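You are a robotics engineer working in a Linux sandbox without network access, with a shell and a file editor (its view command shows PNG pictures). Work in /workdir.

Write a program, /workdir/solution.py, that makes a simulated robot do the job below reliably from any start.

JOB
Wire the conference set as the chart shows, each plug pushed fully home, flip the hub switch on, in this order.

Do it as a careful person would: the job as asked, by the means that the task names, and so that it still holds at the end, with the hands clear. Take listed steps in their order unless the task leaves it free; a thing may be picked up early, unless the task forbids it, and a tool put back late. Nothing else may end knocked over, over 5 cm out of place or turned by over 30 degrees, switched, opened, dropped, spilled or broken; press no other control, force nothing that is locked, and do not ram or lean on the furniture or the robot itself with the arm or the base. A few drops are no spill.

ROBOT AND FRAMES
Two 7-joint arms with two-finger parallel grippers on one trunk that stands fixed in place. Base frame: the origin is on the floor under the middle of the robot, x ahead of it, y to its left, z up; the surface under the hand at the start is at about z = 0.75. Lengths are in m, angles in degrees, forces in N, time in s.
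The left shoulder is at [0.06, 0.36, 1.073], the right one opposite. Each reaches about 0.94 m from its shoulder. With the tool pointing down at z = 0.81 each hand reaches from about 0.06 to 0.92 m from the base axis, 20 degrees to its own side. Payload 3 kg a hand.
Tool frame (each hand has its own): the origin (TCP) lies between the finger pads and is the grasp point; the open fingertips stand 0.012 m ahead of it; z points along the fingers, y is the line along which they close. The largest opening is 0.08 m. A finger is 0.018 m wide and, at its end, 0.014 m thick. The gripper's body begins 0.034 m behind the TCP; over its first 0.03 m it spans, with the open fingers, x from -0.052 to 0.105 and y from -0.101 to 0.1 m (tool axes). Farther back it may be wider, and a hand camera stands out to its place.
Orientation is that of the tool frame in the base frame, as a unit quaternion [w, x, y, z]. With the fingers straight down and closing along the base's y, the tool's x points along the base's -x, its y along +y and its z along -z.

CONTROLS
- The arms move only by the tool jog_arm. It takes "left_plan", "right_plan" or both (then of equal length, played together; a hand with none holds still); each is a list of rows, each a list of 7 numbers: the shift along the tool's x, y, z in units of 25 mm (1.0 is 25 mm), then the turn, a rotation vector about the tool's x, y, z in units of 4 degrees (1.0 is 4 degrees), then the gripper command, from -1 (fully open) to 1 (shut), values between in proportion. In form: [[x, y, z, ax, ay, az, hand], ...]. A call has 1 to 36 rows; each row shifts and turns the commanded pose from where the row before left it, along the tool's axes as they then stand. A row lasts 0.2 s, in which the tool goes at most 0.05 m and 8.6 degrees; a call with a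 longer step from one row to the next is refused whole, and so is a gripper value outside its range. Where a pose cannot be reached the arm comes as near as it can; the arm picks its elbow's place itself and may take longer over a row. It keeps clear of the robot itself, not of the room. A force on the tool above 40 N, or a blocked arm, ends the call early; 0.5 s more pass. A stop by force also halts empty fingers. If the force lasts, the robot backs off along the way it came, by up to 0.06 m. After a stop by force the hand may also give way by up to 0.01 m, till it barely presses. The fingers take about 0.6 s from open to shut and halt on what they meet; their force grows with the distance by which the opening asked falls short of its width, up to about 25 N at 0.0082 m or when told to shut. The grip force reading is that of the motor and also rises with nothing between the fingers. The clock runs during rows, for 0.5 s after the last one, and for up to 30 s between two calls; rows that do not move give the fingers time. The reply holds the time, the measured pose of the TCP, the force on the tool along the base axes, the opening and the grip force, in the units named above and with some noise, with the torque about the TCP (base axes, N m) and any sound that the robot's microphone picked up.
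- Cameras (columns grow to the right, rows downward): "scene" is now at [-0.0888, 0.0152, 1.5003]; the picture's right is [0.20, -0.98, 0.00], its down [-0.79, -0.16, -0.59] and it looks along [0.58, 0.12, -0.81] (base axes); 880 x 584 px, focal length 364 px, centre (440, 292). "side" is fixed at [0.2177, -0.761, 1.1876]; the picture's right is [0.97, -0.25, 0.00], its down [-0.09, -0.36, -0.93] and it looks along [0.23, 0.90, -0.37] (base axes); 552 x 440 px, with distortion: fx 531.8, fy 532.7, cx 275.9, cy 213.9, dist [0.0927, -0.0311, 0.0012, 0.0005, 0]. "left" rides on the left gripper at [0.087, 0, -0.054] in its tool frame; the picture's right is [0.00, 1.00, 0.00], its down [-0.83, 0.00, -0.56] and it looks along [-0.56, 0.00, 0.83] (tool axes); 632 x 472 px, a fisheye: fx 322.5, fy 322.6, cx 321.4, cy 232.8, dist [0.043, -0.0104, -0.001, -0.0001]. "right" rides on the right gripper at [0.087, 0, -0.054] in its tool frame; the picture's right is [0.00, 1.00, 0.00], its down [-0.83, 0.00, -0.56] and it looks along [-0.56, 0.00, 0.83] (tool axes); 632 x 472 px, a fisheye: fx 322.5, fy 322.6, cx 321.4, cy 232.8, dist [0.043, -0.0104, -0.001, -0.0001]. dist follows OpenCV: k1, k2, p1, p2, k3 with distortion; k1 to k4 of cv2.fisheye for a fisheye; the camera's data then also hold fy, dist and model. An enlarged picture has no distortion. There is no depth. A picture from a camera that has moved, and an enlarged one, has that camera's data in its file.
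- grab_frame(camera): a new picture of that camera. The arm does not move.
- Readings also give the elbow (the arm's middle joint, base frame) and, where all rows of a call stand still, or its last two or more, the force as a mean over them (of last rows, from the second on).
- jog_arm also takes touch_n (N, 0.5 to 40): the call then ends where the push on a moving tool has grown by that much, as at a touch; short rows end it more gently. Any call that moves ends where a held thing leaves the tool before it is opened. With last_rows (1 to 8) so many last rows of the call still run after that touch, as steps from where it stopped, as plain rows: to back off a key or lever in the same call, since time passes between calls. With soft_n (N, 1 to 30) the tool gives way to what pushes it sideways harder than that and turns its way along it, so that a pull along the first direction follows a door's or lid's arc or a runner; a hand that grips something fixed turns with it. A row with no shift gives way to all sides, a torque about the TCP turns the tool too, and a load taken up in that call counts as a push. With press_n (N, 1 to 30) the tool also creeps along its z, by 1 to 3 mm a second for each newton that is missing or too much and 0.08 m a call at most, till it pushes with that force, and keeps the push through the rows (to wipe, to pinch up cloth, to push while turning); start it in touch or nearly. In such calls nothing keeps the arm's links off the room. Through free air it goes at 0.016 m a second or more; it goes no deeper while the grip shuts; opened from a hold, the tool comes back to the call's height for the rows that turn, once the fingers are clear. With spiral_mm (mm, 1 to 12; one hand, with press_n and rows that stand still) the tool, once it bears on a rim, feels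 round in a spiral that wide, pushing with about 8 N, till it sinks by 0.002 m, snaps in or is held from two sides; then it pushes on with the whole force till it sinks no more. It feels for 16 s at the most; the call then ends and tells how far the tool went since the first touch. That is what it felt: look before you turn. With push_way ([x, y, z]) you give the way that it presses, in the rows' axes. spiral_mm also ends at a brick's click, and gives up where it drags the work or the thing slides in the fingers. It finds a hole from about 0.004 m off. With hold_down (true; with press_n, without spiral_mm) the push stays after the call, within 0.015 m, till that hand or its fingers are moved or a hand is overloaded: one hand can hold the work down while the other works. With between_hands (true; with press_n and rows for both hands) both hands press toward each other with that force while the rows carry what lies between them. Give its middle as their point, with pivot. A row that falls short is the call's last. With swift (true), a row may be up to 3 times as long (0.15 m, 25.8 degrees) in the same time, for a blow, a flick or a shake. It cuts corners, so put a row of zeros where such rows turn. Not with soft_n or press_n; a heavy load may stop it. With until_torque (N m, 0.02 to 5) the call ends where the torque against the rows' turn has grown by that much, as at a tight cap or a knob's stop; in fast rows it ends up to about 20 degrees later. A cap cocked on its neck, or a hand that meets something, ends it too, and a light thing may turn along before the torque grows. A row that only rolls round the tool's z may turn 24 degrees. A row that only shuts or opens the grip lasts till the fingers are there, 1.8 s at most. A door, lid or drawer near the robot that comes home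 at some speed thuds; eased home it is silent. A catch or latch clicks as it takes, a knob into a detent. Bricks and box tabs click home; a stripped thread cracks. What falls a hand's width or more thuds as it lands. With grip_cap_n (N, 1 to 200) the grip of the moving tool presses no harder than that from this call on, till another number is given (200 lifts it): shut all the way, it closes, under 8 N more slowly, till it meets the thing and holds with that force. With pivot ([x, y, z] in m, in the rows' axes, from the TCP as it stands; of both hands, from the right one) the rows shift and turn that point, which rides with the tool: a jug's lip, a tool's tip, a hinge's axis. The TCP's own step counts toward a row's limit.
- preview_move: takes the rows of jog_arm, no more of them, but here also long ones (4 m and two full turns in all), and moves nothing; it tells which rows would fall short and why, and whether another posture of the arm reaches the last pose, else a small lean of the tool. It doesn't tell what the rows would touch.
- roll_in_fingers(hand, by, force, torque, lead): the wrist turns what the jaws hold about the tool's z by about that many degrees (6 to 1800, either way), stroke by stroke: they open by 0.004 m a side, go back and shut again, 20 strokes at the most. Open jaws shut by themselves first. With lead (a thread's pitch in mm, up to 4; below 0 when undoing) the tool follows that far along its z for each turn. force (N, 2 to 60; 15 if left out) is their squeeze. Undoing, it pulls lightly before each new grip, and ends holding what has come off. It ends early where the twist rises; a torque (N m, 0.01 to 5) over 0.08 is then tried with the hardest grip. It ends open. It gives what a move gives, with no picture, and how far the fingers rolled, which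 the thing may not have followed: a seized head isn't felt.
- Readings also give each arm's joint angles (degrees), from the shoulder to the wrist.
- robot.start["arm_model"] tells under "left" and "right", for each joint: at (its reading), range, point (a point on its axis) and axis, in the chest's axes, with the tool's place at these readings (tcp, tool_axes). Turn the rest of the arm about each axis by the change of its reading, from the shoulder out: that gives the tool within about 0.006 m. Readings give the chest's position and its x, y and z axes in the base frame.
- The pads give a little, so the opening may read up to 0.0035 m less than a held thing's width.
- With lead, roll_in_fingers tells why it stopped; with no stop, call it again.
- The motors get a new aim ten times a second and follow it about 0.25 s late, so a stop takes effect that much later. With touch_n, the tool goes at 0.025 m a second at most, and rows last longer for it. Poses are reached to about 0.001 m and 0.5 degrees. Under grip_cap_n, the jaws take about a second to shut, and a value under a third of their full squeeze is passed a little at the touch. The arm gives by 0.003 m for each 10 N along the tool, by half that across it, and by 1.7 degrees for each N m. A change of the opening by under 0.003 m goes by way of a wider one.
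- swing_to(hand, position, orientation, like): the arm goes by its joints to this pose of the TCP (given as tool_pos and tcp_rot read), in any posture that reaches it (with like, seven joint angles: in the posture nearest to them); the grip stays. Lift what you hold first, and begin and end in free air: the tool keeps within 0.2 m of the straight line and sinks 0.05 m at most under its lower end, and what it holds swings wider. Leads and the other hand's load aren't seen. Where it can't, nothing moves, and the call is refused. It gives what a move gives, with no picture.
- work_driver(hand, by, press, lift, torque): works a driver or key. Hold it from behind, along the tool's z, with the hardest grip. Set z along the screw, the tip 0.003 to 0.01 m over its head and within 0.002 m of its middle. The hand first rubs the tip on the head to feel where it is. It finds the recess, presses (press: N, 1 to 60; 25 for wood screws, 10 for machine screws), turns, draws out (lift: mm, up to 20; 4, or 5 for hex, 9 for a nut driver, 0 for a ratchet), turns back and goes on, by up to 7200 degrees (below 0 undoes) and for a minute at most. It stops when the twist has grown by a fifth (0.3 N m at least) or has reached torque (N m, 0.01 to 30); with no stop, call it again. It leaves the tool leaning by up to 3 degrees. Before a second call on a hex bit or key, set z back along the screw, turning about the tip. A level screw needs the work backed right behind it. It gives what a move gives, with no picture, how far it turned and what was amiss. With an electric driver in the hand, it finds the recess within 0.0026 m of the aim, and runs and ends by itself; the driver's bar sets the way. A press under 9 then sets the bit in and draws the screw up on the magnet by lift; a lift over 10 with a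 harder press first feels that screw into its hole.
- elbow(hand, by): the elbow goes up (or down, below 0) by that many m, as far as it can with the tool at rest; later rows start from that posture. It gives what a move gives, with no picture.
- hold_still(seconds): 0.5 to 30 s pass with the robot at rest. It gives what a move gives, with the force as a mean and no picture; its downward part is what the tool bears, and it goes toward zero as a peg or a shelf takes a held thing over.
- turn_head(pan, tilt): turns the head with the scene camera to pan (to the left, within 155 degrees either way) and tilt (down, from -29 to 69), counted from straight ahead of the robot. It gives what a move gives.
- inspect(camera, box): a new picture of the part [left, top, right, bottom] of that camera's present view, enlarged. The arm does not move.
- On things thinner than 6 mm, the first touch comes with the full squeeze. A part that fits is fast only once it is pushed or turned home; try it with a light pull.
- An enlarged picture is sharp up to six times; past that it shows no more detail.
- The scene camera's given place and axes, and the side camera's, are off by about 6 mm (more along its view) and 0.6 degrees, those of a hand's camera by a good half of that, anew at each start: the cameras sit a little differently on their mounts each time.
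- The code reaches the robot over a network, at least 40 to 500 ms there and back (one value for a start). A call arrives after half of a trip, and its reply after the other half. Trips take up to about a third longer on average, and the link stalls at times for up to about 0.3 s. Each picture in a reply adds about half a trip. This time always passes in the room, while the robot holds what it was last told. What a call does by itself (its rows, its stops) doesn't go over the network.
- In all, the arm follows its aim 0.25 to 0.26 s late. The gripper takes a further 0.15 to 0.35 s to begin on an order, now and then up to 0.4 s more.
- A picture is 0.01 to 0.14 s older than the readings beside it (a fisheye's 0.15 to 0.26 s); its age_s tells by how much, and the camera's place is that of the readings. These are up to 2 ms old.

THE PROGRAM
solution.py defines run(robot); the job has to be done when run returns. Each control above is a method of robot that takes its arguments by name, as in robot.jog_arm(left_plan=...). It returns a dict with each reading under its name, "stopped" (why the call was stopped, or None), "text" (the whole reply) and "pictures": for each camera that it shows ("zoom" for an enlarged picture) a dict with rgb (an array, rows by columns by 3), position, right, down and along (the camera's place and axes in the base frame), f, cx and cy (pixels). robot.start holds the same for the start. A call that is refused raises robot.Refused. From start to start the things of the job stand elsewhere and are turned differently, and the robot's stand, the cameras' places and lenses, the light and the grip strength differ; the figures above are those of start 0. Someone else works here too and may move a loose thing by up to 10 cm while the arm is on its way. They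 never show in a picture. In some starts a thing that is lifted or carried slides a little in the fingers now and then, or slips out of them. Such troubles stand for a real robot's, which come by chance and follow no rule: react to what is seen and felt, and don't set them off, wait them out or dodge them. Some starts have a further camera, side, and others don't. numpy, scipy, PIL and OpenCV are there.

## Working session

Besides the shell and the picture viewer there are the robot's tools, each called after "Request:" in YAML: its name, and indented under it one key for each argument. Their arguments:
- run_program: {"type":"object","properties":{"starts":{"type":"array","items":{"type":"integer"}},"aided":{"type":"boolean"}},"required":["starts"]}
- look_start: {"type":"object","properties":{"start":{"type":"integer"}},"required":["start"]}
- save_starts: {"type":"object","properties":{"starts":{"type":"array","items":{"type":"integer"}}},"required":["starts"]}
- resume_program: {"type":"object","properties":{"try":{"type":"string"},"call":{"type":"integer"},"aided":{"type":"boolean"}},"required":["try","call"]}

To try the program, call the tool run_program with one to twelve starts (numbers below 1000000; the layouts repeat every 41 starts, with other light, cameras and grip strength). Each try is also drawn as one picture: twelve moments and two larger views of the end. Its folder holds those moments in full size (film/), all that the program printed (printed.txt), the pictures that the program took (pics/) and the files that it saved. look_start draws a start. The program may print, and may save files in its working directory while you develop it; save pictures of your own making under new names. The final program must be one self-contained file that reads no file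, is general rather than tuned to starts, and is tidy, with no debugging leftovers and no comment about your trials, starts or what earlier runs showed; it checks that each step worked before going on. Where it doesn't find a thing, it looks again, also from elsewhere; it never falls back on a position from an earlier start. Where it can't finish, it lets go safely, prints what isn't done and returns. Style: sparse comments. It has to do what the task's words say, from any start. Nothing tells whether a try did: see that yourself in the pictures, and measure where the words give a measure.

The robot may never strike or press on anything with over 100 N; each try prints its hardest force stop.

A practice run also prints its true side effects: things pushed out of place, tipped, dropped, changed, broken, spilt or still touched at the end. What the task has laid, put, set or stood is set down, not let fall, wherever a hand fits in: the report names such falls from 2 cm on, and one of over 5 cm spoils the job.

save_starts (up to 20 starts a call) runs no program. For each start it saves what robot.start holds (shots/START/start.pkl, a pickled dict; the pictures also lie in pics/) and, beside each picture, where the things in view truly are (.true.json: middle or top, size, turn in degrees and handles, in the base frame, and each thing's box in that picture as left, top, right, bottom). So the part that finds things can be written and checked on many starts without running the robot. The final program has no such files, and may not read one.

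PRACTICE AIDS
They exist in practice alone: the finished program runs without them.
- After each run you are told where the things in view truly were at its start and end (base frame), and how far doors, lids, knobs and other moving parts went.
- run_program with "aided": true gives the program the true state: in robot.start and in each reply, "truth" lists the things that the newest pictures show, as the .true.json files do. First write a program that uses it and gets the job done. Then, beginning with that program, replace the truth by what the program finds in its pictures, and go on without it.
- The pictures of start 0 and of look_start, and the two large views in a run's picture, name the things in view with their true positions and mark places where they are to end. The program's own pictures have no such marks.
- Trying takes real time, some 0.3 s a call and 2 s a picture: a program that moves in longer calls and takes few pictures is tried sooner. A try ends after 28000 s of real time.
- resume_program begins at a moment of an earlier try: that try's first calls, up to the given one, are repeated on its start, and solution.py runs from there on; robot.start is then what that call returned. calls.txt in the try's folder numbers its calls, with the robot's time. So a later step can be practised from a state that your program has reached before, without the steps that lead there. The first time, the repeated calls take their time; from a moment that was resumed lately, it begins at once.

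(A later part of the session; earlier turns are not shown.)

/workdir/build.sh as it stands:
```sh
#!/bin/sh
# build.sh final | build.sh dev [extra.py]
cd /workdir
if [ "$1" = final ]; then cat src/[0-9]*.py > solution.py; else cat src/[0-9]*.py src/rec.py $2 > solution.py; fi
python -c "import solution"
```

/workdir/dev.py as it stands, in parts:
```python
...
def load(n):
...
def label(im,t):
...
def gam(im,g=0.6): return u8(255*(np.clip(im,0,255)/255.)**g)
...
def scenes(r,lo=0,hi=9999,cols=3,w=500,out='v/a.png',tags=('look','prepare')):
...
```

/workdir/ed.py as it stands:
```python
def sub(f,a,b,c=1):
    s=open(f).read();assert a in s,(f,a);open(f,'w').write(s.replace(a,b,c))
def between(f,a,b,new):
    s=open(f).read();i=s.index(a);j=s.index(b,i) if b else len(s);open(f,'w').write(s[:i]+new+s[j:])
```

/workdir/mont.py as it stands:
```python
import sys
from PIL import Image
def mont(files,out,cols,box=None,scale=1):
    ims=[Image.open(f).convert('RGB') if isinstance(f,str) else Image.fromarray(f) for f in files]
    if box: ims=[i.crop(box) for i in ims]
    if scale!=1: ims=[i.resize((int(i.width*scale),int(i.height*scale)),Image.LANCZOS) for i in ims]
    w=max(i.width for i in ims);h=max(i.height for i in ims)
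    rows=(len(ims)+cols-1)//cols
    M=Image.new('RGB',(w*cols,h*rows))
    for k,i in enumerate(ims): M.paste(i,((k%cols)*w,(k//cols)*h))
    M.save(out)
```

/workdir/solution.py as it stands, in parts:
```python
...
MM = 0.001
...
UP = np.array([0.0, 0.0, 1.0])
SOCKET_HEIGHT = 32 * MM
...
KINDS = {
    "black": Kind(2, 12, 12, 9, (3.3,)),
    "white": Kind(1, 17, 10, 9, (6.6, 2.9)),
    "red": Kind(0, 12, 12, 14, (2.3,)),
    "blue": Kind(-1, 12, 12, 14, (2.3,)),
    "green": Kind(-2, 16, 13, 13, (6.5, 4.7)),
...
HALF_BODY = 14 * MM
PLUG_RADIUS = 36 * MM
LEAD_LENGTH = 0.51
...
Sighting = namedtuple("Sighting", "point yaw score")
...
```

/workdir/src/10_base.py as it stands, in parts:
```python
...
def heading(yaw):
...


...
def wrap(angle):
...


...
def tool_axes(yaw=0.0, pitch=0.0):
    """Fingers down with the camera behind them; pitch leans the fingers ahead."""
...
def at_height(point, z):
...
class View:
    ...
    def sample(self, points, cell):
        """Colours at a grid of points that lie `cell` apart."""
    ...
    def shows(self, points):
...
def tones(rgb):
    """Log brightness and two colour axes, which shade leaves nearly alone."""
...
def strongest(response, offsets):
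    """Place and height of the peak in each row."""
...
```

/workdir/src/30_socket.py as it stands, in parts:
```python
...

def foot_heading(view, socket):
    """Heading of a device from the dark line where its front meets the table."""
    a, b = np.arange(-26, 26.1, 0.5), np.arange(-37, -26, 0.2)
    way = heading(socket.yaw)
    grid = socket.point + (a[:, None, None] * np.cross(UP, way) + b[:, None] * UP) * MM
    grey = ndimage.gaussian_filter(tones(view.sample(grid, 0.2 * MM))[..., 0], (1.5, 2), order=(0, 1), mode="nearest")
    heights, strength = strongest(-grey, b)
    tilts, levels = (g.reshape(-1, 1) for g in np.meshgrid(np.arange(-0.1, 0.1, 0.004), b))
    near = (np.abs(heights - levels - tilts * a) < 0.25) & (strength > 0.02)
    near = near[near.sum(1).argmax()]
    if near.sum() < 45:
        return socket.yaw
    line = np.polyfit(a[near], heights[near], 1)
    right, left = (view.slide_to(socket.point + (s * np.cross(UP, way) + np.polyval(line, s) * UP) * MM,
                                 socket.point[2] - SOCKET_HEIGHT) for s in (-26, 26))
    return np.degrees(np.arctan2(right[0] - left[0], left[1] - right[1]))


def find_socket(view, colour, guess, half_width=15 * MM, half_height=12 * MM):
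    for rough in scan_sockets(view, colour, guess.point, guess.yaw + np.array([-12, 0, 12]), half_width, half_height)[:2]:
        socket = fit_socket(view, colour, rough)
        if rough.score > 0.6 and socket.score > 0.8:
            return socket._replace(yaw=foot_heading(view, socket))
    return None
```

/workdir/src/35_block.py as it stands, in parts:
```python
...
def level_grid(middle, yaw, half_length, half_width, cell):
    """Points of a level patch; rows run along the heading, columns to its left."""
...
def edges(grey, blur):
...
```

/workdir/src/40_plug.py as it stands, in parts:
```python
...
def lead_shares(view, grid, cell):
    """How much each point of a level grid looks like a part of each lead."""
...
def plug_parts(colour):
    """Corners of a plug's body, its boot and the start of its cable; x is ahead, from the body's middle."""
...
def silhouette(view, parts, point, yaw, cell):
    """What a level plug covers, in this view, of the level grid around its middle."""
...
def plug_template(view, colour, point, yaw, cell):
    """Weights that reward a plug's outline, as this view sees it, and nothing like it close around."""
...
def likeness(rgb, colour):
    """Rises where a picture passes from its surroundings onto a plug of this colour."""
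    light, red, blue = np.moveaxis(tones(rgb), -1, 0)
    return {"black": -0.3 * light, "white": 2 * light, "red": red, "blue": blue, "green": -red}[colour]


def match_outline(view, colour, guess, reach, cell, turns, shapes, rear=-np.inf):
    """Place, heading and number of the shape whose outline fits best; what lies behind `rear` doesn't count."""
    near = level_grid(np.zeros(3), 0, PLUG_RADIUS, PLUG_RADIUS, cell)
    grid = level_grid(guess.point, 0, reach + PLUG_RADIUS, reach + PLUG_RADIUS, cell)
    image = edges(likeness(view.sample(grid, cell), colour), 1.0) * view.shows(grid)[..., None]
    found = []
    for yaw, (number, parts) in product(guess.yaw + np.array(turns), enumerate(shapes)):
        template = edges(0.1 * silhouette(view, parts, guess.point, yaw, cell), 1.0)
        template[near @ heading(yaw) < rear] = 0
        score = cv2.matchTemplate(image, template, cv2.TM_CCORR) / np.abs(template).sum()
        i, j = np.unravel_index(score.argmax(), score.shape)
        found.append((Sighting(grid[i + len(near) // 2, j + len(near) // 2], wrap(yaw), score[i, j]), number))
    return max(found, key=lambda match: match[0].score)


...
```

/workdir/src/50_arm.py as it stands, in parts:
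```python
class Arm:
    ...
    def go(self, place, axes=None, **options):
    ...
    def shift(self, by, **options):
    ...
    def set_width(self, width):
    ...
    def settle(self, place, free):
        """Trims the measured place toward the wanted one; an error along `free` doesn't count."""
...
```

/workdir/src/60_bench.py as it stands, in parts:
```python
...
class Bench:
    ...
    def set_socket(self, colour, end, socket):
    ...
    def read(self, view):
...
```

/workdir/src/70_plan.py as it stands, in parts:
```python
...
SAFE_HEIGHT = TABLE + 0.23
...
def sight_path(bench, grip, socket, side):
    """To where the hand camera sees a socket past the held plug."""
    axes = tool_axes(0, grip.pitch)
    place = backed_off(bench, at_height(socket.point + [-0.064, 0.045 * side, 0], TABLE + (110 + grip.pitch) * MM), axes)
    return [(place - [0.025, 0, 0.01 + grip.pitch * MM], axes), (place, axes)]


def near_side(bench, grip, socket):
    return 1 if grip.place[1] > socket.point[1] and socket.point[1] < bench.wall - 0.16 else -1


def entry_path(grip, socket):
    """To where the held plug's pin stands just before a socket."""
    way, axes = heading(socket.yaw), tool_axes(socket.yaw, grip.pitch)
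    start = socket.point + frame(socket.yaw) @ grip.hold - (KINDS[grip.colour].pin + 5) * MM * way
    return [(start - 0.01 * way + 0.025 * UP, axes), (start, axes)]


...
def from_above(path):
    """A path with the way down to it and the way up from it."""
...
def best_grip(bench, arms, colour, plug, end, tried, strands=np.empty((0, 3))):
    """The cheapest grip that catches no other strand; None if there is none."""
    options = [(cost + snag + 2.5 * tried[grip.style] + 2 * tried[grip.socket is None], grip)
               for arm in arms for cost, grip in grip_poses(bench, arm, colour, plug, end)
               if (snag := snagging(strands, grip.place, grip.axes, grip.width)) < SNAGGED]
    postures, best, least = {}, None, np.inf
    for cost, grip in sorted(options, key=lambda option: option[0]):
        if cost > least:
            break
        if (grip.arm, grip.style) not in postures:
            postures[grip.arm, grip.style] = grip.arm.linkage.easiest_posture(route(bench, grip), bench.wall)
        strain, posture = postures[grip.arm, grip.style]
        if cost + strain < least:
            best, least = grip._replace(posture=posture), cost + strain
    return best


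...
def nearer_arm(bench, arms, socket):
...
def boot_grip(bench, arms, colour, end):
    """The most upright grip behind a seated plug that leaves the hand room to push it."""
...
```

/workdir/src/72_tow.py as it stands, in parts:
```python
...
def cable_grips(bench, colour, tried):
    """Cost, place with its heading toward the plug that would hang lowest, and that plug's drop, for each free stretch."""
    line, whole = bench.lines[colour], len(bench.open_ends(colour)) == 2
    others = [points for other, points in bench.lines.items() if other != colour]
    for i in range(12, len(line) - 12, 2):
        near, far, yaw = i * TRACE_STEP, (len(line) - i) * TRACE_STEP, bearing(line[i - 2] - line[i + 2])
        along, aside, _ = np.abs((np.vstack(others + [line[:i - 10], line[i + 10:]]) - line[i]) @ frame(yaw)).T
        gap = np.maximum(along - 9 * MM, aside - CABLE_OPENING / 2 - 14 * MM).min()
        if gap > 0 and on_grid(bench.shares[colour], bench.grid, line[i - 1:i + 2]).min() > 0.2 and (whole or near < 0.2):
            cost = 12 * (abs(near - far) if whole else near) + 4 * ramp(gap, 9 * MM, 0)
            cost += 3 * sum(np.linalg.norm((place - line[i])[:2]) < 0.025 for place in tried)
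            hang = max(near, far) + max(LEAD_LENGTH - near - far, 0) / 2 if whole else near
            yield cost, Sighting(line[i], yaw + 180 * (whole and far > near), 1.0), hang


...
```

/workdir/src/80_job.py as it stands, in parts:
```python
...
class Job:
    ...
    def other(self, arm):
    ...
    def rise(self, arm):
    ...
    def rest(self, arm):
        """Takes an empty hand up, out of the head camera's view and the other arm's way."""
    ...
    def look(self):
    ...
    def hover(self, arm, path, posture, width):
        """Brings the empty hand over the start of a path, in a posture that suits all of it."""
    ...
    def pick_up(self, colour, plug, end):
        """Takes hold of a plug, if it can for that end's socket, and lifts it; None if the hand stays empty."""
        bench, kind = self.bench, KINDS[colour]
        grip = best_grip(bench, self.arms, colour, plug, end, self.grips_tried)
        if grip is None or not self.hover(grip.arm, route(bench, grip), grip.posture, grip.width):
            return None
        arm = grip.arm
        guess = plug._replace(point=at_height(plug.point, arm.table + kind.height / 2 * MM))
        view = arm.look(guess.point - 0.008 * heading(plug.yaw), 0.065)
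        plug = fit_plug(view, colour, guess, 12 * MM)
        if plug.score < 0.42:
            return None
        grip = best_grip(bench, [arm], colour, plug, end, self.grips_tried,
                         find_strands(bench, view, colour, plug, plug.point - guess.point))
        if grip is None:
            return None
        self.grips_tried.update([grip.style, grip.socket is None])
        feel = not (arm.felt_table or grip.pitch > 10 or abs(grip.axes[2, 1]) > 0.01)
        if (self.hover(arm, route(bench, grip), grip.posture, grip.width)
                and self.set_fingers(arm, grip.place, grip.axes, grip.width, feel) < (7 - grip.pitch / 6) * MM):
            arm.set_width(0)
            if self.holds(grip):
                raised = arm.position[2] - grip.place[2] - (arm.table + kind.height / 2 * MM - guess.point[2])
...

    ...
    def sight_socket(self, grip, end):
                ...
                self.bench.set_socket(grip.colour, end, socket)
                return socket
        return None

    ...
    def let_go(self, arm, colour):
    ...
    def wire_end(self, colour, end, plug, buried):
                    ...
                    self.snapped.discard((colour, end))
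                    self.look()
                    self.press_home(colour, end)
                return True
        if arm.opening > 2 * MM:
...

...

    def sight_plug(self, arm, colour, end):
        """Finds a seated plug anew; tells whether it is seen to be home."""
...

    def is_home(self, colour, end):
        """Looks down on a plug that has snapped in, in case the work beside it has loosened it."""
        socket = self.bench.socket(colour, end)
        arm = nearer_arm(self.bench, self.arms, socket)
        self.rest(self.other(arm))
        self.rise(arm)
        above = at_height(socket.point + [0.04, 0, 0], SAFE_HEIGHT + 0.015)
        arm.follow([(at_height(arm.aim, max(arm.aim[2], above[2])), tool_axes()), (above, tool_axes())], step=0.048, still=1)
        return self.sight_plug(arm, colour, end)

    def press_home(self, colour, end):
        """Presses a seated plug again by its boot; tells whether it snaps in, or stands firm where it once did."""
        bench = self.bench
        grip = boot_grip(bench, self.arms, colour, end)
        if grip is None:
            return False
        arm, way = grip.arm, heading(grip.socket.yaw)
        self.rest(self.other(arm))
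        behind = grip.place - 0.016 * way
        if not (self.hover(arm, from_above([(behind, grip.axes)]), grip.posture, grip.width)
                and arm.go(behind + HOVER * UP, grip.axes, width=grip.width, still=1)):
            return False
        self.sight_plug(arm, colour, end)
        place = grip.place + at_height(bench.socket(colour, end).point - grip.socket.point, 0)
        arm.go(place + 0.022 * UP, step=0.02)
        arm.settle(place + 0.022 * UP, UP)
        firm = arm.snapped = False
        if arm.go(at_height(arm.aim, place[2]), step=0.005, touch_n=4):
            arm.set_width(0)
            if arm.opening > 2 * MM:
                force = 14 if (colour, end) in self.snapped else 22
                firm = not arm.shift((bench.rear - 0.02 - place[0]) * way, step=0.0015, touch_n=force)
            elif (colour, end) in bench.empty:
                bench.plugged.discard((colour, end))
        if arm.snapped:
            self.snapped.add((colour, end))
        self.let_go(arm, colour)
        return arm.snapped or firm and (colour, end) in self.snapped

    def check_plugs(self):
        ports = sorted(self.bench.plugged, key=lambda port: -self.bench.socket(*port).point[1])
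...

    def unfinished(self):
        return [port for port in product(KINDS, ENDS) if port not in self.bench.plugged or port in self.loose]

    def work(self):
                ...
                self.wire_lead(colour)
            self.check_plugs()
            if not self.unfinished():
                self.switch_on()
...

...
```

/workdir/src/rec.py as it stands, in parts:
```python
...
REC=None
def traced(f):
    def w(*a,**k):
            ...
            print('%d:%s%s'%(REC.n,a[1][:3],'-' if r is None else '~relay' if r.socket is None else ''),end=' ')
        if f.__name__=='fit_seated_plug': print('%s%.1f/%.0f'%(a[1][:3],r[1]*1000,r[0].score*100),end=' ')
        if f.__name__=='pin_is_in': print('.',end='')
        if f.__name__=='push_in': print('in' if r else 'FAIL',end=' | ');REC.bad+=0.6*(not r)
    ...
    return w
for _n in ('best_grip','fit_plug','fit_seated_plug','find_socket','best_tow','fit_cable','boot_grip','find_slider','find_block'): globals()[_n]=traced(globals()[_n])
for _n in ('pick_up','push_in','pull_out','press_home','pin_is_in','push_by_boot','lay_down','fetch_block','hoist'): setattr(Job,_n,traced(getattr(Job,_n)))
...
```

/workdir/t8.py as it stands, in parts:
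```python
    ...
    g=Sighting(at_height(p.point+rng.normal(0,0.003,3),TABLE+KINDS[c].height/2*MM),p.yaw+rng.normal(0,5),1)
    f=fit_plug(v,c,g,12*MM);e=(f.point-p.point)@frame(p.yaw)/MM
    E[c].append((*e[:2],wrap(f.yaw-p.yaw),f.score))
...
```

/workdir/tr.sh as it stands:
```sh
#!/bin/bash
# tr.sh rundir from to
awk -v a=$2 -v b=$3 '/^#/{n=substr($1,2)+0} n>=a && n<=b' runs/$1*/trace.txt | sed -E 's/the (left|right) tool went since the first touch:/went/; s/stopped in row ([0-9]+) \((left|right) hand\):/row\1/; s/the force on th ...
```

```bash
cd /workdir && python - <<'E'
from ed import *
f='src/30_socket.py'
between(f,'def foot_heading','def find_socket','')
sub(f,"return socket._replace(yaw=foot_heading(view, socket))","return socket")
f='src/40_plug.py'
sub(f,'''    return {"black": -0.3 * light, "white": 2 * light, "red": red, "blue": blue, "green": -red}[colour]''',
'''    return {"black": 0.75 * (blue - red) - 0.15 * light, "white": 2 * light, "red": red, "blue": blue, "green": -red}[colour]''')
between(f,'def match_outline',None,'''def match_outline(view, colour, guess, reach, cell, turns, rear=-np.inf):
    """The level plug near a guess whose outline fits best; what lies behind `rear` doesn't count."""
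    near = level_grid(np.zeros(3), 0, PLUG_RADIUS, PLUG_RADIUS, cell)
    grid = level_grid(guess.point, 0, reach + PLUG_RADIUS, reach + PLUG_RADIUS, cell)
    image = edges(likeness(view.sample(grid, cell), colour), 1.0) * view.shows(grid)[..., None]
    found = []
    for yaw in guess.yaw + np.array(turns):
        template = edges(0.1 * silhouette(view, plug_parts(colour)[:2], guess.point, yaw, cell), 1.0)
        template[near @ heading(yaw) < rear] = 0
        score = cv2.matchTemplate(image, template, cv2.TM_CCORR) / np.abs(template).sum()
        i, j = np.unravel_index(score.argmax(), score.shape)
        found.append(Sighting(grid[i + len(near) // 2, j + len(near) // 2], wrap(yaw), score[i, j]))
    return max(found, key=lambda plug: plug.score)


def fit_plug(view, colour, guess):
    """Refines a loose plug's place and heading by its outline and scores it by its colour."""
    plug = match_outline(view, colour, guess, 12 * MM, 0.7 * MM, range(-16, 17, 4))
    # The shaded back of a white plug can't be told from the table.
    plug = match_outline(view, colour, plug, 7 * MM, 0.3 * MM, np.arange(-3, 3.1, 0.5),
                         -9 * MM if colour == "white" else -np.inf)
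    share = lead_shares(view, level_grid(plug.point, 0, PLUG_RADIUS, PLUG_RADIUS, MM), MM)[colour]
    return plug._replace(score=float((share * plug_template(view, colour, plug.point, plug.yaw, MM)).sum()))


def fit_seated_plug(view, colour, socket):
    """Middle of the front of a seated plug, seen from above."""
    plug = socket._replace(point=socket.point - HALF_BODY * heading(socket.yaw))
    plug = match_outline(view, colour, plug, 0.035, 0.7 * MM, range(-24, 25, 4))
    plug = match_outline(view, colour, plug, 3 * MM, 0.25 * MM, np.arange(-3, 3.1, 0.5))
    return plug._replace(point=plug.point + HALF_BODY * heading(plug.yaw))


def fit_front(view, near):
    """The nearest point of a device's front, from the dark line where that meets the table."""
    grid = level_grid(near.point - SOCKET_HEIGHT * UP, near.yaw, 8 * MM, 26 * MM, 0.2 * MM)[:, ::2]
    ahead, left = np.linspace(-8, 8, len(grid)), np.linspace(-26, 26, grid.shape[1])
    grey = tones(view.sample(grid, 0.2 * MM))[..., 0].T
    places, depths = strongest(ndimage.gaussian_filter(grey, 2, order=(0, 2), mode="nearest"), ahead)
    tilts, levels = (values.reshape(-1, 1) for values in np.meshgrid(np.arange(-0.12, 0.12, 0.004), ahead))
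    lines = (np.abs(places - levels - tilts * left) < 0.25) & (depths > 0.005)
    line = lines[lines.sum(1).argmax()]
    if line.mean() < 0.25:
        return None
    tilt, level = np.polyfit(left[line], places[line], 1)
    return Sighting(near.point + level * MM * heading(near.yaw), near.yaw - np.degrees(tilt), line.mean())


''')
f='src/80_job.py'
between(f,'    def sight_plug(self','    def unfinished(self','''    def is_home(self, colour, end):
        """Looks down on a seated plug, notes where it is and tells whether its body is up against the device."""
        socket = self.bench.socket(colour, end)
        arm = nearer_arm(self.bench, self.arms, socket)
        socket = socket._replace(point=at_height(socket.point, arm.table + SOCKET_HEIGHT))
        self.rest(self.other(arm))
        self.rise(arm)
        arm.go(at_height(socket.point + [0.04, 0, 0], SAFE_HEIGHT + 0.015), tool_axes(), still=1)
        view = arm.look(socket.point - HALF_BODY * heading(socket.yaw), 0.055)
        plug = fit_seated_plug(view, colour, socket)
        if plug.score < 0.25:
            return False
        front = fit_front(view, plug)
        self.bench.set_socket(colour, end, plug._replace(yaw=(front or plug).yaw))
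        return front is not None and np.linalg.norm(front.point - plug.point) < 1.2 * MM

    def press_home(self, colour, end):
        """Presses a seated plug again by its boot; tells whether it snaps in, or stands firm where it once did."""
        bench = self.bench
        grip = boot_grip(bench, self.arms, colour, end)
        if grip is None or not self.hover(grip.arm, from_above([(grip.place, grip.axes)]), grip.posture, grip.width):
            return False
        arm, above = grip.arm, grip.place + 0.022 * UP
        arm.go(above, width=grip.width, step=0.02)
        arm.settle(above, UP)
        firm = arm.snapped = False
        if arm.go(at_height(arm.aim, grip.place[2]), step=0.005, touch_n=4):
            arm.set_width(0)
            if arm.opening > 2 * MM:
                firm = not arm.shift((bench.rear - 0.02 - above[0]) * heading(grip.socket.yaw), step=0.0015,
                                     touch_n=14 if (colour, end) in self.snapped else 22)
        if arm.snapped:
            self.snapped.add((colour, end))
        self.let_go(arm, colour)
        return arm.snapped or firm and (colour, end) in self.snapped

    def check_plugs(self, ports):
        """Presses those plugs home that haven't snapped in or stand off; returns the ones that stay loose."""
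        loose = [port for port in sorted(ports, key=lambda port: -self.bench.socket(*port).point[1])
                 if not (self.is_home(*port) and port in self.snapped or self.press_home(*port))]
        if loose:
            self.look()
            self.bench.plugged -= self.bench.empty.keys() & loose
        return loose

''')
sub(f,'''                    self.look()
                    self.press_home(colour, end)
''','''                    self.check_plugs([(colour, end)])
''')
sub(f,"            self.check_plugs()\n","            self.loose = self.check_plugs(self.bench.plugged)\n")
sub(f,"fit_plug(view, colour, guess, 12 * MM)","fit_plug(view, colour, guess)")
sub('t8.py',"fit_plug(v,c,g,12*MM)","fit_plug(v,c,g)")
f='src/rec.py'
sub(f,"print('%s%.1f/%.0f'%(a[1][:3],r[1]*1000,r[0].score*100),end=' ')","print('%s%.0f/'%(a[1][:3],r.score*100),end='')\n        if f.__name__=='fit_front': print('none' if r is None else '%.1f'%((r.point-a[1].point)[0]*1000),end=' ')")
sub(f,"'fit_seated_plug',","'fit_seated_plug','fit_front',")
E
python - <<'E'
exec(open('dev.py').read())
ims=[]
for r,ns in (('025',(284,286,356,302)),('024',(155,)),('018',(167,))):
    for q in load(glob.glob('runs/%s*'%r)[0]):
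        if q['n'] in ns:
            v=view(q);im=gam(v.rgb);im[v.clear==0]=im[v.clear==0]//2+np.uint8([0,0,60]);ims.append(label(cv2.resize(im,(450,450)),(r,q['n'])))
mont(ims,'v/a.png',3)
E
./tr.sh 025 274 292
```

```text
#275 512.8 r hover [ 432.3 -122.8 979.3] F [0.6, -0.1, 0.3] w 0.0186 [ 33 -11 0 145 0 45 34] e-347 [ 34 -11 -1 145 0 45 34]
#276 514.3 r hover [ 433. -126.6 843.8] F [-1.5, 0.8, 0.3] w 0.0265 [ 32 8 0 149 0 23 33] e-292 
 > fit_plug white S([ 436.2 -121.2] -2.0 0.81)
 > best_grip white hub Grip(r [ 432. -122.] yaw -22 p0 roll 8 style (False, 0, -20) hold [-18. 0. 9.7])
#278 517.0 r set_fingers [ 432.7 -123. 781.5] F [0.4, 1.2, -0.4] w 0.0326 
#279 517.9 r set_fingers [ 431.7 -123. 781.4] F [0.7, -0.3, 0.0] w 0.0326 
#280 520.2 r set_fingers [ 430.9 -122.2 767.3] F [-0.2, -0.3, -0.1] w 0.0326 
#281 521.5 r pick_up [ 430.9 -122.3 767.3] F [1.1, 0.8, -0.1] w 0.0162 
#282 523.8 r pick_up [ 431. -122. 825.1] F [0.0, 0.4, 0.7] w 0.0162 
 > pick_up white hub Grip(r [ 431. -122.] yaw -22 p0 roll 8 style (False, 0, -20) hold [-18. 0. 11.])
#283 526.6 r sight_socket [526.4 13.1 860.7] F [-0.1, -0.5, -1.2] w 0.0162 [ 37 26 2 117 -1 38 40] e-230 
 > find_socket white None
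#285 529.0 r sight_socket [523.6 104.2 858.4] F [0.3, 0.4, 0.0] w 0.0162 [ 42 34 3 103 -2 43 46] e-192 
 > find_socket white None
#287 531.5 r lay_down [450.7 67.1 784.1] F [-0.9, 0.0, 0.4] w 0.0162 
#288 534.1 r lay_down [450.5 67.9 763.5] F [-0.4, 0.6, 1.4] w 0.0162 touch
#289 535.5 r lay_down [450.5 67.8 763.4] F [0.3, 0.0, 0.3] w 0.0325 
#290 536.8 r lay_down [448.2 68.4 803.7] F [-0.5, -0.3, 0.4] w 0.0325 
 > lay_down None
#291 538.3 r rise [448.7 69.5 981.3] F [0.1, 0.7, -0.5] w 0.0325 
#292 540.5 r rest [ 449.9 -330.4 1220.1] F [0.2, 0.8, 0.8] w 0.0325 [ 1 -30 2 127 1 84 3] e-359 
 > bench 293 plugged 4 empty 8 [0, 2, 0, 2, 2]
 > best_grip white device Grip(l [425. 49.] yaw 43 p25 roll 0 style (False, 25, 0) hold [-30. 0. 9.5])
```

View /workdir/v/a.png

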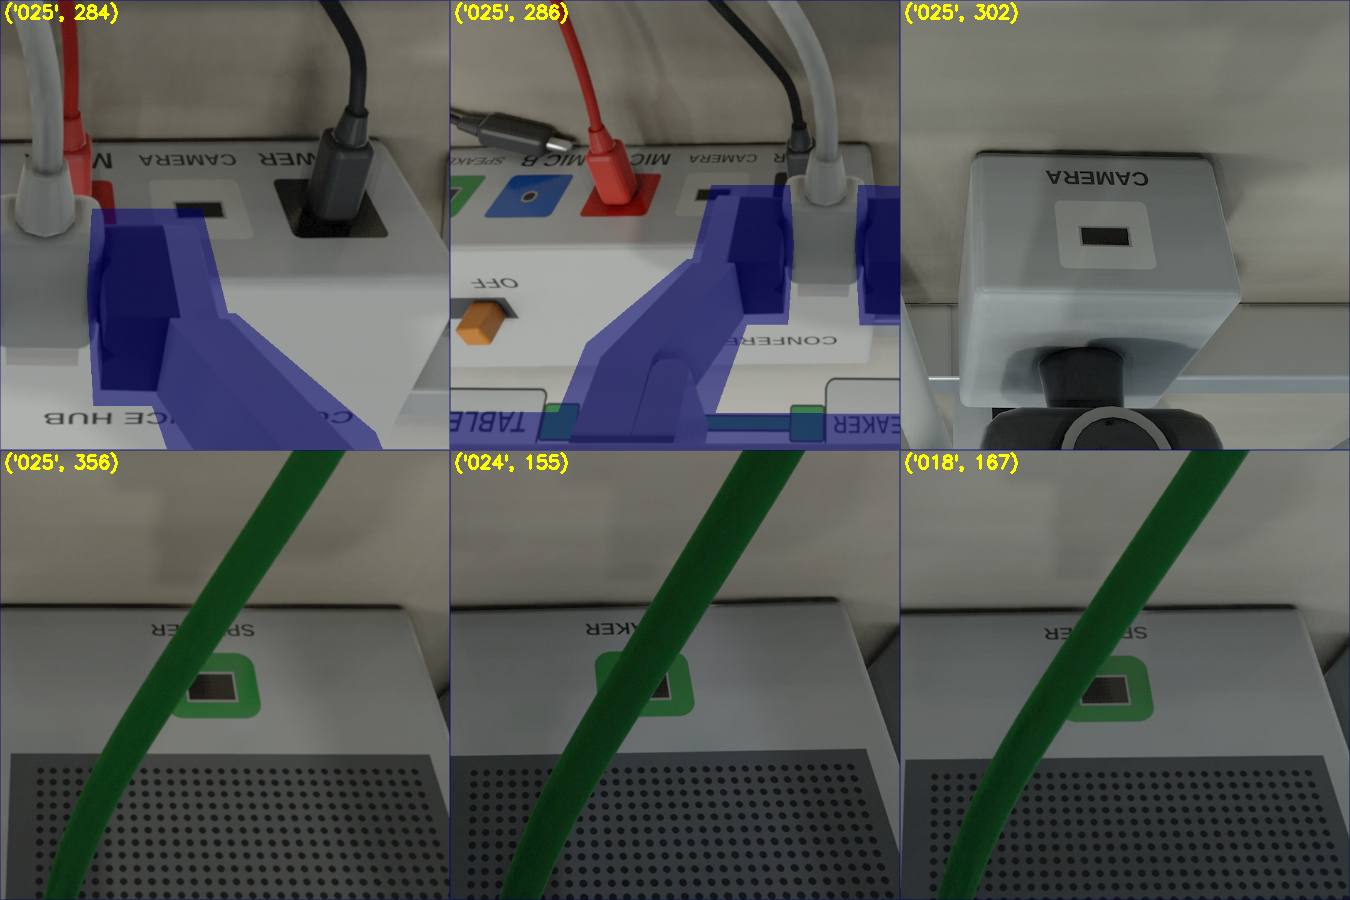

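```bash
cd /workdir && python - <<'E'
from ed import *
f='src/70_plan.py'
sub(f,"TABLE + (110 + grip.pitch) * MM","TABLE + (122 + grip.pitch / 2) * MM")
sub(f,"[0.025, 0, 0.01 + grip.pitch * MM]","[0.025, 0, 0.022 + grip.pitch / 2 * MM]")
between(f,'def near_side','def entry_path','''def near_side(bench, grip, socket):
    """The side of a socket toward the held lead, from where its cable doesn't cross the view."""
    lead = np.vstack([bench.lines[grip.colour], grip.place])
    return 1 if socket.point[1] < min(lead[:, 1].mean(), bench.wall - 0.16) else -1


''')
sub('t2.py',"    return b\n","    b.lines={c:np.empty((0,3)) for c in KINDS}\n    return b\n")
E
python t12.py | tail -9; python t8.py 025 | tail -6; python reg.py 024 025 022; ./tr.sh 025 180 213 | cut -c1-170; ./tr.sh 025 249 274 | cut -c1-170
```

```text
('white', 'device') l20S-30 l25S63 l0relay0 l20S-17 l20S63 l25S-80 l20S-39 l20S-29
('white', 'hub') l0S0 l0S0 l0S0 l8S0 l0S0 l0S0 l0S0 l0S0
('red', 'device') l8S4 l8S4 l8S-12 l8S3 l8S-5 l8S-3 l8S-5 l8S5
('red', 'hub') l0S-6 l0S0 l0S0 l0S0 l0S0 l0S0 r0S-4 r0S0
('blue', 'device') r14S-8 l14S0 l14S0 r14S-25 l14S1 r14S-31 r14S-22 r14S9
('blue', 'hub') l0S0 l0S0 r0S7 l8S-2 r0S-3 r0S-18 l0S0 l0S0
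('green', 'device') l25S-22 r25S-103 l25S-5 r25S99 l25S0 r25S106 l25S-6 r25S-110
('green', 'hub') r0S-11 r0S0 r0S-7 l0S0 r0S-8 r0S2 r0S4 l0S0
time 0.3814536899328232 1.2491190433502197
025 277 white [ 4.5 -0.1 -4. ] yaw 0.8 0.77 z 0.759 tilt 92
black 20 [ 0.45  0.16 -0.26  0.61] [0.51 0.47 0.81 0.08] 0.47
white 19 [ 1.32  0.08 -0.2   0.73] [1.05 0.33 0.73 0.05] 0.66
red 23 [0.81 0.   1.15 0.83] [1.21 0.45 4.94 0.06] 0.73
blue 18 [ 1.27 -0.05  0.24  0.84] [0.44 0.3  0.45 0.05] 0.76
green 21 [ 1.07 -0.07 -0.06  0.88] [0.56 0.38 0.4  0.01] 0.84
n 316 miss 18 false 0 flip 0 [('025', 70, 'black', 'miss'), ('025', 127, 'black', 'miss'), ('025', 166, 'black', 'miss'), ('025', 179, 'black', 'miss'), ('025', 180, 'black', 'miss'), ('025', 196, 'black', 'miss'), ('025', 268, 'black', 'miss'), ('025', 274, 'black', 'miss'), ('025', 293, 'black', 'miss'), ('025', 310, 'black', 'miss'), ('025', 328, 'black', 'miss'), ('025', 346, 'black', 'miss'), ('025', 365, 'black', 'miss'), ('025', 384, 'black', 'miss'), ('025', 403, 'black', 'miss'), ('025', 420, 'black', 'miss'), ('025', 463, 'black', 'miss'), ('025', 504, 'black', 'miss')]
{'black': (285, 472, 515), 'white': (325, 500, 515), 'red': (485, 500, 520), 'blue': (455, 510, 690), 'green': (475, 510, 520)}
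#181 311.1 r make_room [ 499.6 -480.5 1370.2] F [0.8, -0.1, 0.2] w 0.0191 
#182 314.2 l hover [ 447.8 -144. 979.4] F [-0.5, -1.0, 0.6] w 0.019 [ 51 20 1 105 0 55 37] e213 [ 53 20 0 105 0 55 37]
#183 316.5 l hover [ 444.1 -147.5 842.6] F [0.0, 0.3, -0.6] w 0.0141 [ 51 33 2 108 -1 39 38] e171 
 > fit_cable black S([ 447.5 -143.9] -16.0 0.98)
#185 318.3 l set_fingers [ 447.4 -144.6 778.4] F [-0.6, -0.3, -0.6] w 0.0141 
#186 321.8 l set_fingers [ 446.9 -143.8 762.3] F [-0.6, 0.0, 1.0] w 0.0141 touch
#187 322.7 l set_fingers [ 448. -144.6 762.5] F [-0.2, 0.5, 0.3] w 0.0141 
#188 324.1 l pull_out [ 447.9 -144.5 762.5] F [0.0, 0.5, -0.7] w 0.0026 
#189 330.0 l pull_out [ 480.1 -125.2 862.7] F [-0.1, -0.1, -0.5] w 0.0026 
#190 333.3 l pull_out [ 442.4 -124.9 777.9] F [-0.6, 0.1, 0.5] w 0.0026 
#191 334.6 l pull_out [ 442. -124.4 778.3] F [0.1, -0.7, -0.8] w 0.0698 
#192 335.9 l pull_out [ 441.8 -125.2 816.6] F [0.0, -0.6, -0.7] w 0.0698 
 > pull_out black True
#193 337.4 l rise [ 440.4 -122.4 978.8] F [0.6, -0.8, 0.7] w 0.0698 
#194 339.9 l rest [ 450.2 370.1 1220.1] F [-0.1, 0.1, -0.1] w 0.0698 [ 0 -30 -1 127 0 84 -1] e360 
#195 341.9 r rest [ 449.4 -329.9 1219.8] F [-0.9, -0.3, 1.1] w 0.0191 [ 1 -30 3 127 1 84 3] e-357 
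 > bench 196 plugged 3 empty 8 [0, 2, 0, 2, 2]
 > best_tow black Tow(l [(433, -121, 762, -24), (415, -121, 789, -24), (415, -123, 843, -24), (480, -125, 893, 0), (411, -125, 784, 0)])
#197 345.9 r make_room [ 500.1 -480.4 1370.1] F [-0.7, 0.5, 0.1] w 0.0191 
#198 348.4 l hover [ 432.9 -121.8 980.4] F [0.1, 0.6, 0.1] w 0.0698 [ 50 16 2 112 0 52 28] e231 [ 52 16 0 111 0 53 28]
#199 349.9 l hover [ 430.2 -124.1 840.5] F [-0.7, 0.5, -0.2] w 0.014 [ 50 30 2 114 -2 37 30] e185 
 > fit_cable black S([ 433.4 -120.6] -27.2 0.99)
#201 351.7 l set_fingers [ 434.3 -121.1 775.7] F [-0.6, 0.1, 1.1] w 0.014 
#202 352.6 l set_fingers [ 434. -121.2 776.9] F [-0.7, 0.0, 0.8] w 0.014 
#203 355.8 l set_fingers [ 432.4 -120.8 762.5] F [0.3, -0.2, 0.6] w 0.014 touch
#204 356.7 l set_fingers [ 432.7 -120.8 762.4] F [0.4, -0.2, 0.7] w 0.014 
#205 358.0 l pull_out [ 432.7 -120.8 762.5] F [-0.3, 0.7, 0.1] w 0.0028 
#206 365.8 l pull_out [ 480. -126.5 892.8] F [-0.4, -0.2, -0.2] w 0.0028 
#207 369.5 l pull_out [ 411.8 -124.7 784.3] F [-0.5, -0.7, -0.8] w 0.0028 
#208 371.0 l pull_out [ 411.8 -124.6 784.2] F [0.1, -0.7, -0.3] w 0.0703 
#209 372.3 l pull_out [ 413.4 -124.9 824.1] F [0.3, -0.6, -0.1] w 0.0703 
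 > pull_out black True
#210 373.8 l rise [ 409.5 -127.1 982.3] F [-0.2, -1.3, -0.3] w 0.0703 
#211 376.3 l rest [ 449.7 369.7 1220. ] F [0.1, 0.0, -0.3] w 0.0703 [ 0 -30 -1 127 0 84 -1] e359 
#212 378.4 r rest [ 449.9 -330.5 1220.2] F [-0.5, -0.5, 0.7] w 0.0191 [ 1 -30 2 127 1 84 3] e-357 
 > bench 213 plugged 3 empty 8 [1, 2, 0, 2, 2]
 > best_grip black device Grip(r [560. -73.] yaw 32 p8 roll -8 style (False, 8, -10) hold [-22. 0. 9.4])
#250 440.5 r make_room [ 499.9 -479.9 1370.2] F [0.7, -0.3, 0.0] w 0.0186 
#251 442.7 l hover [296. 97.9 979.8] F [0.4, -0.5, 0.1] w 0.0703 [ 47 -27 1 160 0 47 -51] e410 [ 48 -27 0 161 0 46 -51]
#252 444.2 l hover [294.7 97. 839.7] F [-0.8, -0.4, -0.6] w 0.0147 [ 47 -1 2 165 0 16 -50] e304 
 > fit_cable white S([298.1 97.7] 84.5 0.69)
#254 446.1 l set_fingers [298. 97.2 777.2] F [-0.2, -0.1, -0.5] w 0.0147 
#255 449.1 l set_fingers [298.6 97. 762.4] F [0.1, 0.1, -0.6] w 0.0147 touch
#256 450.0 l set_fingers [297.4 98. 762.4] F [0.4, -0.4, 0.0] w 0.0147 
#257 451.4 l pull_out [297.6 97.9 762.4] F [0.2, 0.4, 0.3] w 0.0023 
#258 459.3 l pull_out [313.6 78.3 930.1] F [-0.1, 0.5, -0.1] w 0.0028 
#259 467.2 l pull_out [ 400.5 -13.2 1029.7] F [-0.3, -0.2, -1.1] w 0.0028 
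#260 474.5 l pull_out [ 510.5 -124.7 1071.3] F [-0.1, -0.3, -0.6] w 0.0028 
#261 482.4 l pull_out [ 269.9 -124.1 821.9] F [-0.7, -0.9, 0.5] w 0.0028 
#262 483.3 l pull_out [ 267.2 -124.3 811.8] F [0.3, -0.6, 0.2] w 0.0028 
#263 484.8 l pull_out [ 267.3 -124.1 811.9] F [-0.2, 0.3, -0.3] w 0.0696 
#264 486.2 l pull_out [ 268.2 -124.2 851.3] F [0.2, 0.5, -0.5] w 0.0695 
 > pull_out white True
#265 487.5 l rise [ 266.6 -122.6 978.3] F [-0.4, 0.1, -0.4] w 0.0695 
#266 490.1 l rest [ 449.9 369.8 1219.8] F [-0.1, -0.2, -0.4] w 0.0695 [ 0 -30 -1 127 0 84 -1] e361 
#267 492.2 r rest [ 450. -330.4 1219.9] F [-0.5, 0.1, -0.5] w 0.0186 [ 1 -30 2 127 1 84 3] e-357 
 > bench 268 plugged 4 empty 8 [0, 2, 0, 2, 2]
 > best_grip white device Grip(l [390. -5.] yaw 39 p25 roll 0 style (False, 25, 0) hold [-30. 0. 9.5])
#269 499.8 l hover [389.9 -5.7 980.3] F [-0.6, 0.6, 0.6] w 0.0695 [146 26 -93 136 2 46 91] e215 [147 24 -93 136 -2 46 93]
#270 501.9 l hover [390.5 -5.9 841. ] F [-0.1, 0.2, -0.7] w 0.0268 [117 35 -60 138 10 28 91] e138 
 > fit_plug white S([402. 6.6] 35.5 0.64)
 > best_grip white device None
 > pick_up white device None
#272 503.7 l rise [388. -1.9 978.6] F [0.0, -1.1, -0.3] w 0.0268 
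#273 508.8 l rest [ 450.4 370.2 1220.1] F [0.3, -0.1, 0.4] w 0.0268 [ 0 -30 -1 127 0 84 -1] e359 
 > bench 274 plugged 4 empty 8 [0, 2, 0, 2, 2]
 > best_grip white hub Grip(r [ 433. -123.] yaw -1 p0 roll 0 style (False, 0, 0) hold [-18. 0. 7.3])
```

```bash
cd /workdir && python - <<'E'
from ed import *
sub('src/80_job.py',"if plug.score < 0.42:","if plug.score < 0.35:")
sub('src/72_tow.py',"hang = max(near, far) + max(LEAD_LENGTH - near - far, 0) / 2 if whole else near","hang = (max(near, far) if whole else near) + max(LEAD_LENGTH - near - far, 0) / 2")
sub('src/rec.py',"        if f.__name__=='pin_is_in'","        if f.__name__=='press_home': REC.bad+=1.0*(not r)\n        if f.__name__=='pin_is_in'")
E
./build.sh dev
```

```text
(no output)
```

Request:
run_program:
  starts: [54]
  aided: true

```text
start 54: the program ran to its end; ended at 592 s after 307 calls; force stops 1, the hardest at 40 N; side effects: none; picture: runs/026_start54/film.png
truly, at the start (base frame, m): black lead middle [0.38, 0.292, 0.752]; black plug middle [0.515, 0.326, 0.756], turned -91.0 degrees; black plug middle [0.514, 0.254, 0.756], turned -91.0 degrees; white lead middle [0.307, -0.086, 0.753]; white plug middle [0.439, -0.075, 0.755], turned -101.0 degrees; white plug middle [0.439, -0.151, 0.755], turned -110.0 degrees; red lead middle [0.382, -0.073, 0.753]; red plug middle [0.513, -0.017, 0.756], turned -82.0 degrees; red plug middle [0.522, -0.088, 0.756], turned -86.0 degrees; blue lead middle [0.358, 0.114, 0.752]; blue plug middle [0.47, 0.201, 0.756], turned -67.0 degrees; blue plug middle [0.498, 0.135, 0.756], turned -67.0 degrees; green lead middle [0.364, -0.287, 0.752]; green plug middle [0.504, -0.267, 0.756], turned -97.0 degrees; green plug middle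 [0.496, -0.339, 0.756], turned -97.0 degrees; hub switch middle [0.626, -0.034, 0.814], slid to 0.0 (shut 0.0, open 0.012)
truly, at the end (base frame, m): black lead middle [0.466, 0.249, 0.764]; black plug middle [0.579, 0.407, 0.782], turned -90.0 degrees; black plug middle [0.579, 0.097, 0.782], turned -91.0 degrees; white lead middle [0.483, 0.189, 0.767]; white plug middle [0.579, 0.059, 0.782], turned -91.0 degrees; white plug middle [0.578, 0.307, 0.782], turned -89.0 degrees; red lead middle [0.447, 0.076, 0.762]; red plug middle [0.575, 0.181, 0.782], turned -74.0 degrees; red plug middle [0.581, 0.021, 0.782], turned -90.0 degrees; blue lead middle [0.445, -0.076, 0.764]; blue plug middle [0.581, -0.017, 0.782], turned -90.0 degrees; blue plug middle [0.578, -0.158, 0.782], turned -96.0 degrees; green lead middle [0.455, -0.174, 0.763]; green plug middle [0.581, -0.055, 0.782], turned -90.0 degrees; green plug middle [0.581, -0.297, 0.782], turned -91.0 degrees; hub switch middle [0.63, -0.045, 0.814], slid to 0.012 (shut 0.0, open 0.012)
truly, parts that move: hub switch slides from 0 (shut) to 12 (open) mm: 0 at the start, 0 to 12 on the way, 12 at the end
20:red in | [STOP 35 set_fingers   limit at 40] 38:red in | fetch_block 79:bla in | 96:bla in | 120:pull-whi 132:whi~relay lay_down 146:whi in | 164:whi .in | push_by_boot 188:gre .FAIL | in | 216:gre in | 240:pull-blu 252:blu in | 267:blu in | bla53/0.1 whi83/0.4 red78/0.2 bla40/-1.0 whi83/0.5 red84/0.6 blu81/0.2 gre79/0.6 blu79/0.5 gre78/0.7 All ten plugs are home and the hub is switched on.
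clock 592.4 calls 307
```

```bash
cd /workdir && python - <<'E'
exec(open('dev.py').read())
scenes(26,0,330,cols=3,w=520)
E
./tr.sh 026 29 38 | cut -c1-170;echo; ./tr.sh 026 156 204 | grep -v " rest \|let_go" | cut -c1-150
```

```text
#30 48.4 r hover [514.1 -88.7 979.8] F [-0.3, 0.2, -0.2] w 0.0297 [ 29 1 3 134 -8 39 43] e-314 [ 32 1 -1 134 -8 39 42]
#31 49.9 r hover [511.2 -86.1 844.2] F [0.3, 0.3, 0.1] w 0.0217 [ 33 18 -2 136 -12 20 48] e-267 
 > fit_plug red S([522.7 -89.1] -3.5 0.87)
 > best_grip red hub Grip(r [515. -89.] yaw -4 p8 roll 0 style (False, 8, 0) hold [-22. 0. 7.3])
#33 52.2 r set_fingers [513.7 -88.9 778.8] F [0.1, -0.3, 1.2] w 0.0217 
#34 53.1 r set_fingers [514.6 -87.9 778.8] F [0.4, -0.1, -0.4] w 0.0217 
#35 55.9 r set_fingers [514.2 -88. 763.4] F [-0.6, 0.6, 0.7] w 0.0217 row11 LIMIT 40 N 
#36 56.8 r set_fingers [515.5 -88.2 763.5] F [0.5, -0.5, 1.0] w 0.0217 
#37 57.9 r pick_up [515.5 -88.2 763.5] F [-0.5, -0.2, 0.7] w 0.0112 
#38 59.8 r pick_up [490.9 -88. 826.5] F [0.0, -0.8, 0.3] w 0.0112 
 > pick_up red hub Grip(r [516. -88.] yaw -4 p8 roll 0 style (False, 8, 0) hold [-22. 0. 7.4])

#156 314.0 l hover [445.2 2.5 979.8] F [0.3, -0.2, -0.3] w 0.024 [ 39 3 4 129 0 48 -44] e293 [ 43 3 0 129 0 48 -44]
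#157 315.5 l hover [443.5 -2.1 841. ] F [-0.4, -0.7, 0.3] w 0.0272 [ 42 19 1 132 0 29 -44] e234 
 > fit_plug white S([442.4 -1.9] -88.5 0.81)
 > best_grip white hub Grip(l [441. 2.] yaw -88 p0 roll 8 style (False, 0, 0) hold [-18. 0. 9.4])
#159 318.3 l set_fingers [439.3 0.7 780.9] F [0.4, 0.1, -0.6] w 0.0272 
#160 319.2 l set_fingers [441.2 2.1 781.4] F [0.2, -0.2, 0.2] w 0.0272 
#161 321.3 l set_fingers [441.7 2.2 770.1] F [-0.7, -0.3, 1.1] w 0.0272 touch
#162 322.2 l set_fingers [441.7 2.2 770.1] F [0.1, -0.1, 0.3] w 0.0272 
#163 323.6 l pick_up [441.7 2.2 770.2] F [0.2, 0.3, 0.7] w 0.0162 
#164 327.6 l pick_up [441.9 2.5 824.1] F [0.0, -0.6, -0.3] w 0.0161 
 > pick_up white hub Grip(l [442. 2.] yaw -88 p0 roll 8 style (False, 0, 0) hold [-18. 0. 13.9])
#165 329.9 l sight_socket [523.8 104. 871.4] F [0.2, -0.7, -0.1] w 0.0161 [ 49 16 -20 132 11 33 21] e254 
 > find_socket white S([587.3 57.9] 1.1 0.99)
#167 332.4 l push_in [555.1 57.8 794.6] F [-0.2, 0.3, -0.7] w 0.0161 
#168 333.3 l push_in [554.9 56.6 796.3] F [-0.2, -0.2, -0.1] w 0.0161 
#169 335.8 l push_in [564. 57.6 796.9] F [0.6, 0.0, 3.0] w 0.016 touch
#170 337.7 l push_in [567.7 58.2 796.4] F [2.8, 0.5, -0.8] w 0.016 touch
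#171 339.1 l pin_is_in [566.6 58.1 796.8] F [-1.5, 0.3, 1.9] w 0.016 touch
#172 340.1 l pin_is_in [566.6 58.1 796.8] F [-4.2, 0.5, 1.8] w 0.016 
 > pin_is_in True
 > push_in True
#173 341.8 l push_by_boot [566.7 58.2 796.8] F [0.1, 0.3, 0.0] w 0.0229 
#174 343.1 l push_by_boot [542. 56.2 785.4] F [0.3, 0.2, 0.3] w 0.0229 
#175 344.4 l push_by_boot [542.6 56.3 785.1] F [0.1, 0.3, -0.4] w 0.0057 
#176 347.0 l push_by_boot [551. 58.9 784.3] F [3.3, 2.2, 0.1] w 0.0057 heard: snap touch
 > push_by_boot None
 > bench 180 plugged 6 empty 6 [0, 0, 0, 1, 2]
 > best_grip green hub Grip(r [ 496. -268.] yaw -6 p8 roll 0 style (False, 8, 0) hold [-22. 0. 6.8])
#181 358.0 r hover [ 496.2 -267.6 980.4] F [0.6, 0.1, -0.1] w 0.0698 [ 2 -13 10 150 0 36 19] e-342 [ 2 -13 11 150 0 35 19]
#182 359.5 r hover [ 493.2 -271. 839.7] F [0.6, -0.4, 0.4] w 0.0262 [ 0 9 9 153 -18 11 32] e-348 
 > fit_plug green S([ 502.3 -267.3] -7.0 0.88)
 > best_grip green hub Grip(r [ 494. -266.] yaw -7 p8 roll 0 style (False, 8, 0) hold [-22. 0. 6.8])
#184 361.9 r set_fingers [ 492.5 -267.4 778. ] F [-0.1, 0.7, 0.4] w 0.0262 
#185 362.8 r set_fingers [ 493.9 -266.3 779.1] F [-0.3, -0.5, -0.8] w 0.0262 
#186 365.1 r set_fingers [ 496.2 -266.2 764.2] F [-1.0, -0.5, -1.1] w 0.0262 
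#187 366.4 r pick_up [ 496.2 -266.1 764.1] F [-0.9, 0.6, 0.5] w 0.0154 
#188 368.1 r pick_up [ 489.5 -267.7 825.7] F [-0.3, -0.3, -1.0] w 0.0154 
 > pick_up green hub Grip(r [ 496. -266.] yaw -7 p8 roll 0 style (False, 8, 0) hold [-22. 0. 7.5])
#189 370.8 r sight_socket [ 525.9 -101.9 876.6] F [0.1, 0.5, 0.3] w 0.0154 [ 14 14 14 135 -17 25 43] e-300 
 > find_socket green S([591.5 -55.4] -0.6 0.98)
#191 373.3 r push_in [550.1 -56.8 790.8] F [0.6, 0.0, -0.9] w 0.0154 
#192 374.2 r push_in [550.7 -54.6 789.5] F [-0.2, 0.0, -0.7] w 0.0154 
#193 376.9 r push_in [559.9 -53. 788.3] F [-3.0, 0.5, 0.2] w 0.0154 touch
#194 378.4 r push_in [560.9 -54.5 788.4] F [-0.2, -0.4, -0.3] w 0.0154 touch
#195 380.7 r pin_is_in [560. -54.1 794.7] F [-0.3, -0.7, 1.1] w 0.0154 
#196 382.8 r pin_is_in [561.3 -54.4 789.2] F [-0.9, -2.7, -2.0] w 0.0154 
 > pin_is_in False
#197 384.5 r push_in [539.9 -53.4 788. ] F [0.3, -1.0, 0.5] w 0.0154 
#198 385.8 r push_in [530.7 -53.5 828.1] F [-0.1, 0.1, -0.6] w 0.0154 
 > push_in False
#199 387.7 r sight_socket [527.8 -99.7 875.9] F [-0.1, -0.4, 0.2] w 0.0154 [ 16 14 12 135 -17 24 44] e-299 
 > find_socket green S([594. -55.6] 0.2 0.98)
#201 390.2 r push_in [552.8 -55.3 791.1] F [-0.9, 0.2, -0.9] w 0.0154 
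#202 391.1 r push_in [553.9 -56.3 789.2] F [0.5, 0.5, -0.3] w 0.0154 
#203 394.4 r push_in [573. -55.1 789. ] F [-0.5, 1.0, -0.1] w 0.0154 heard: snap touch
 > push_in True
```

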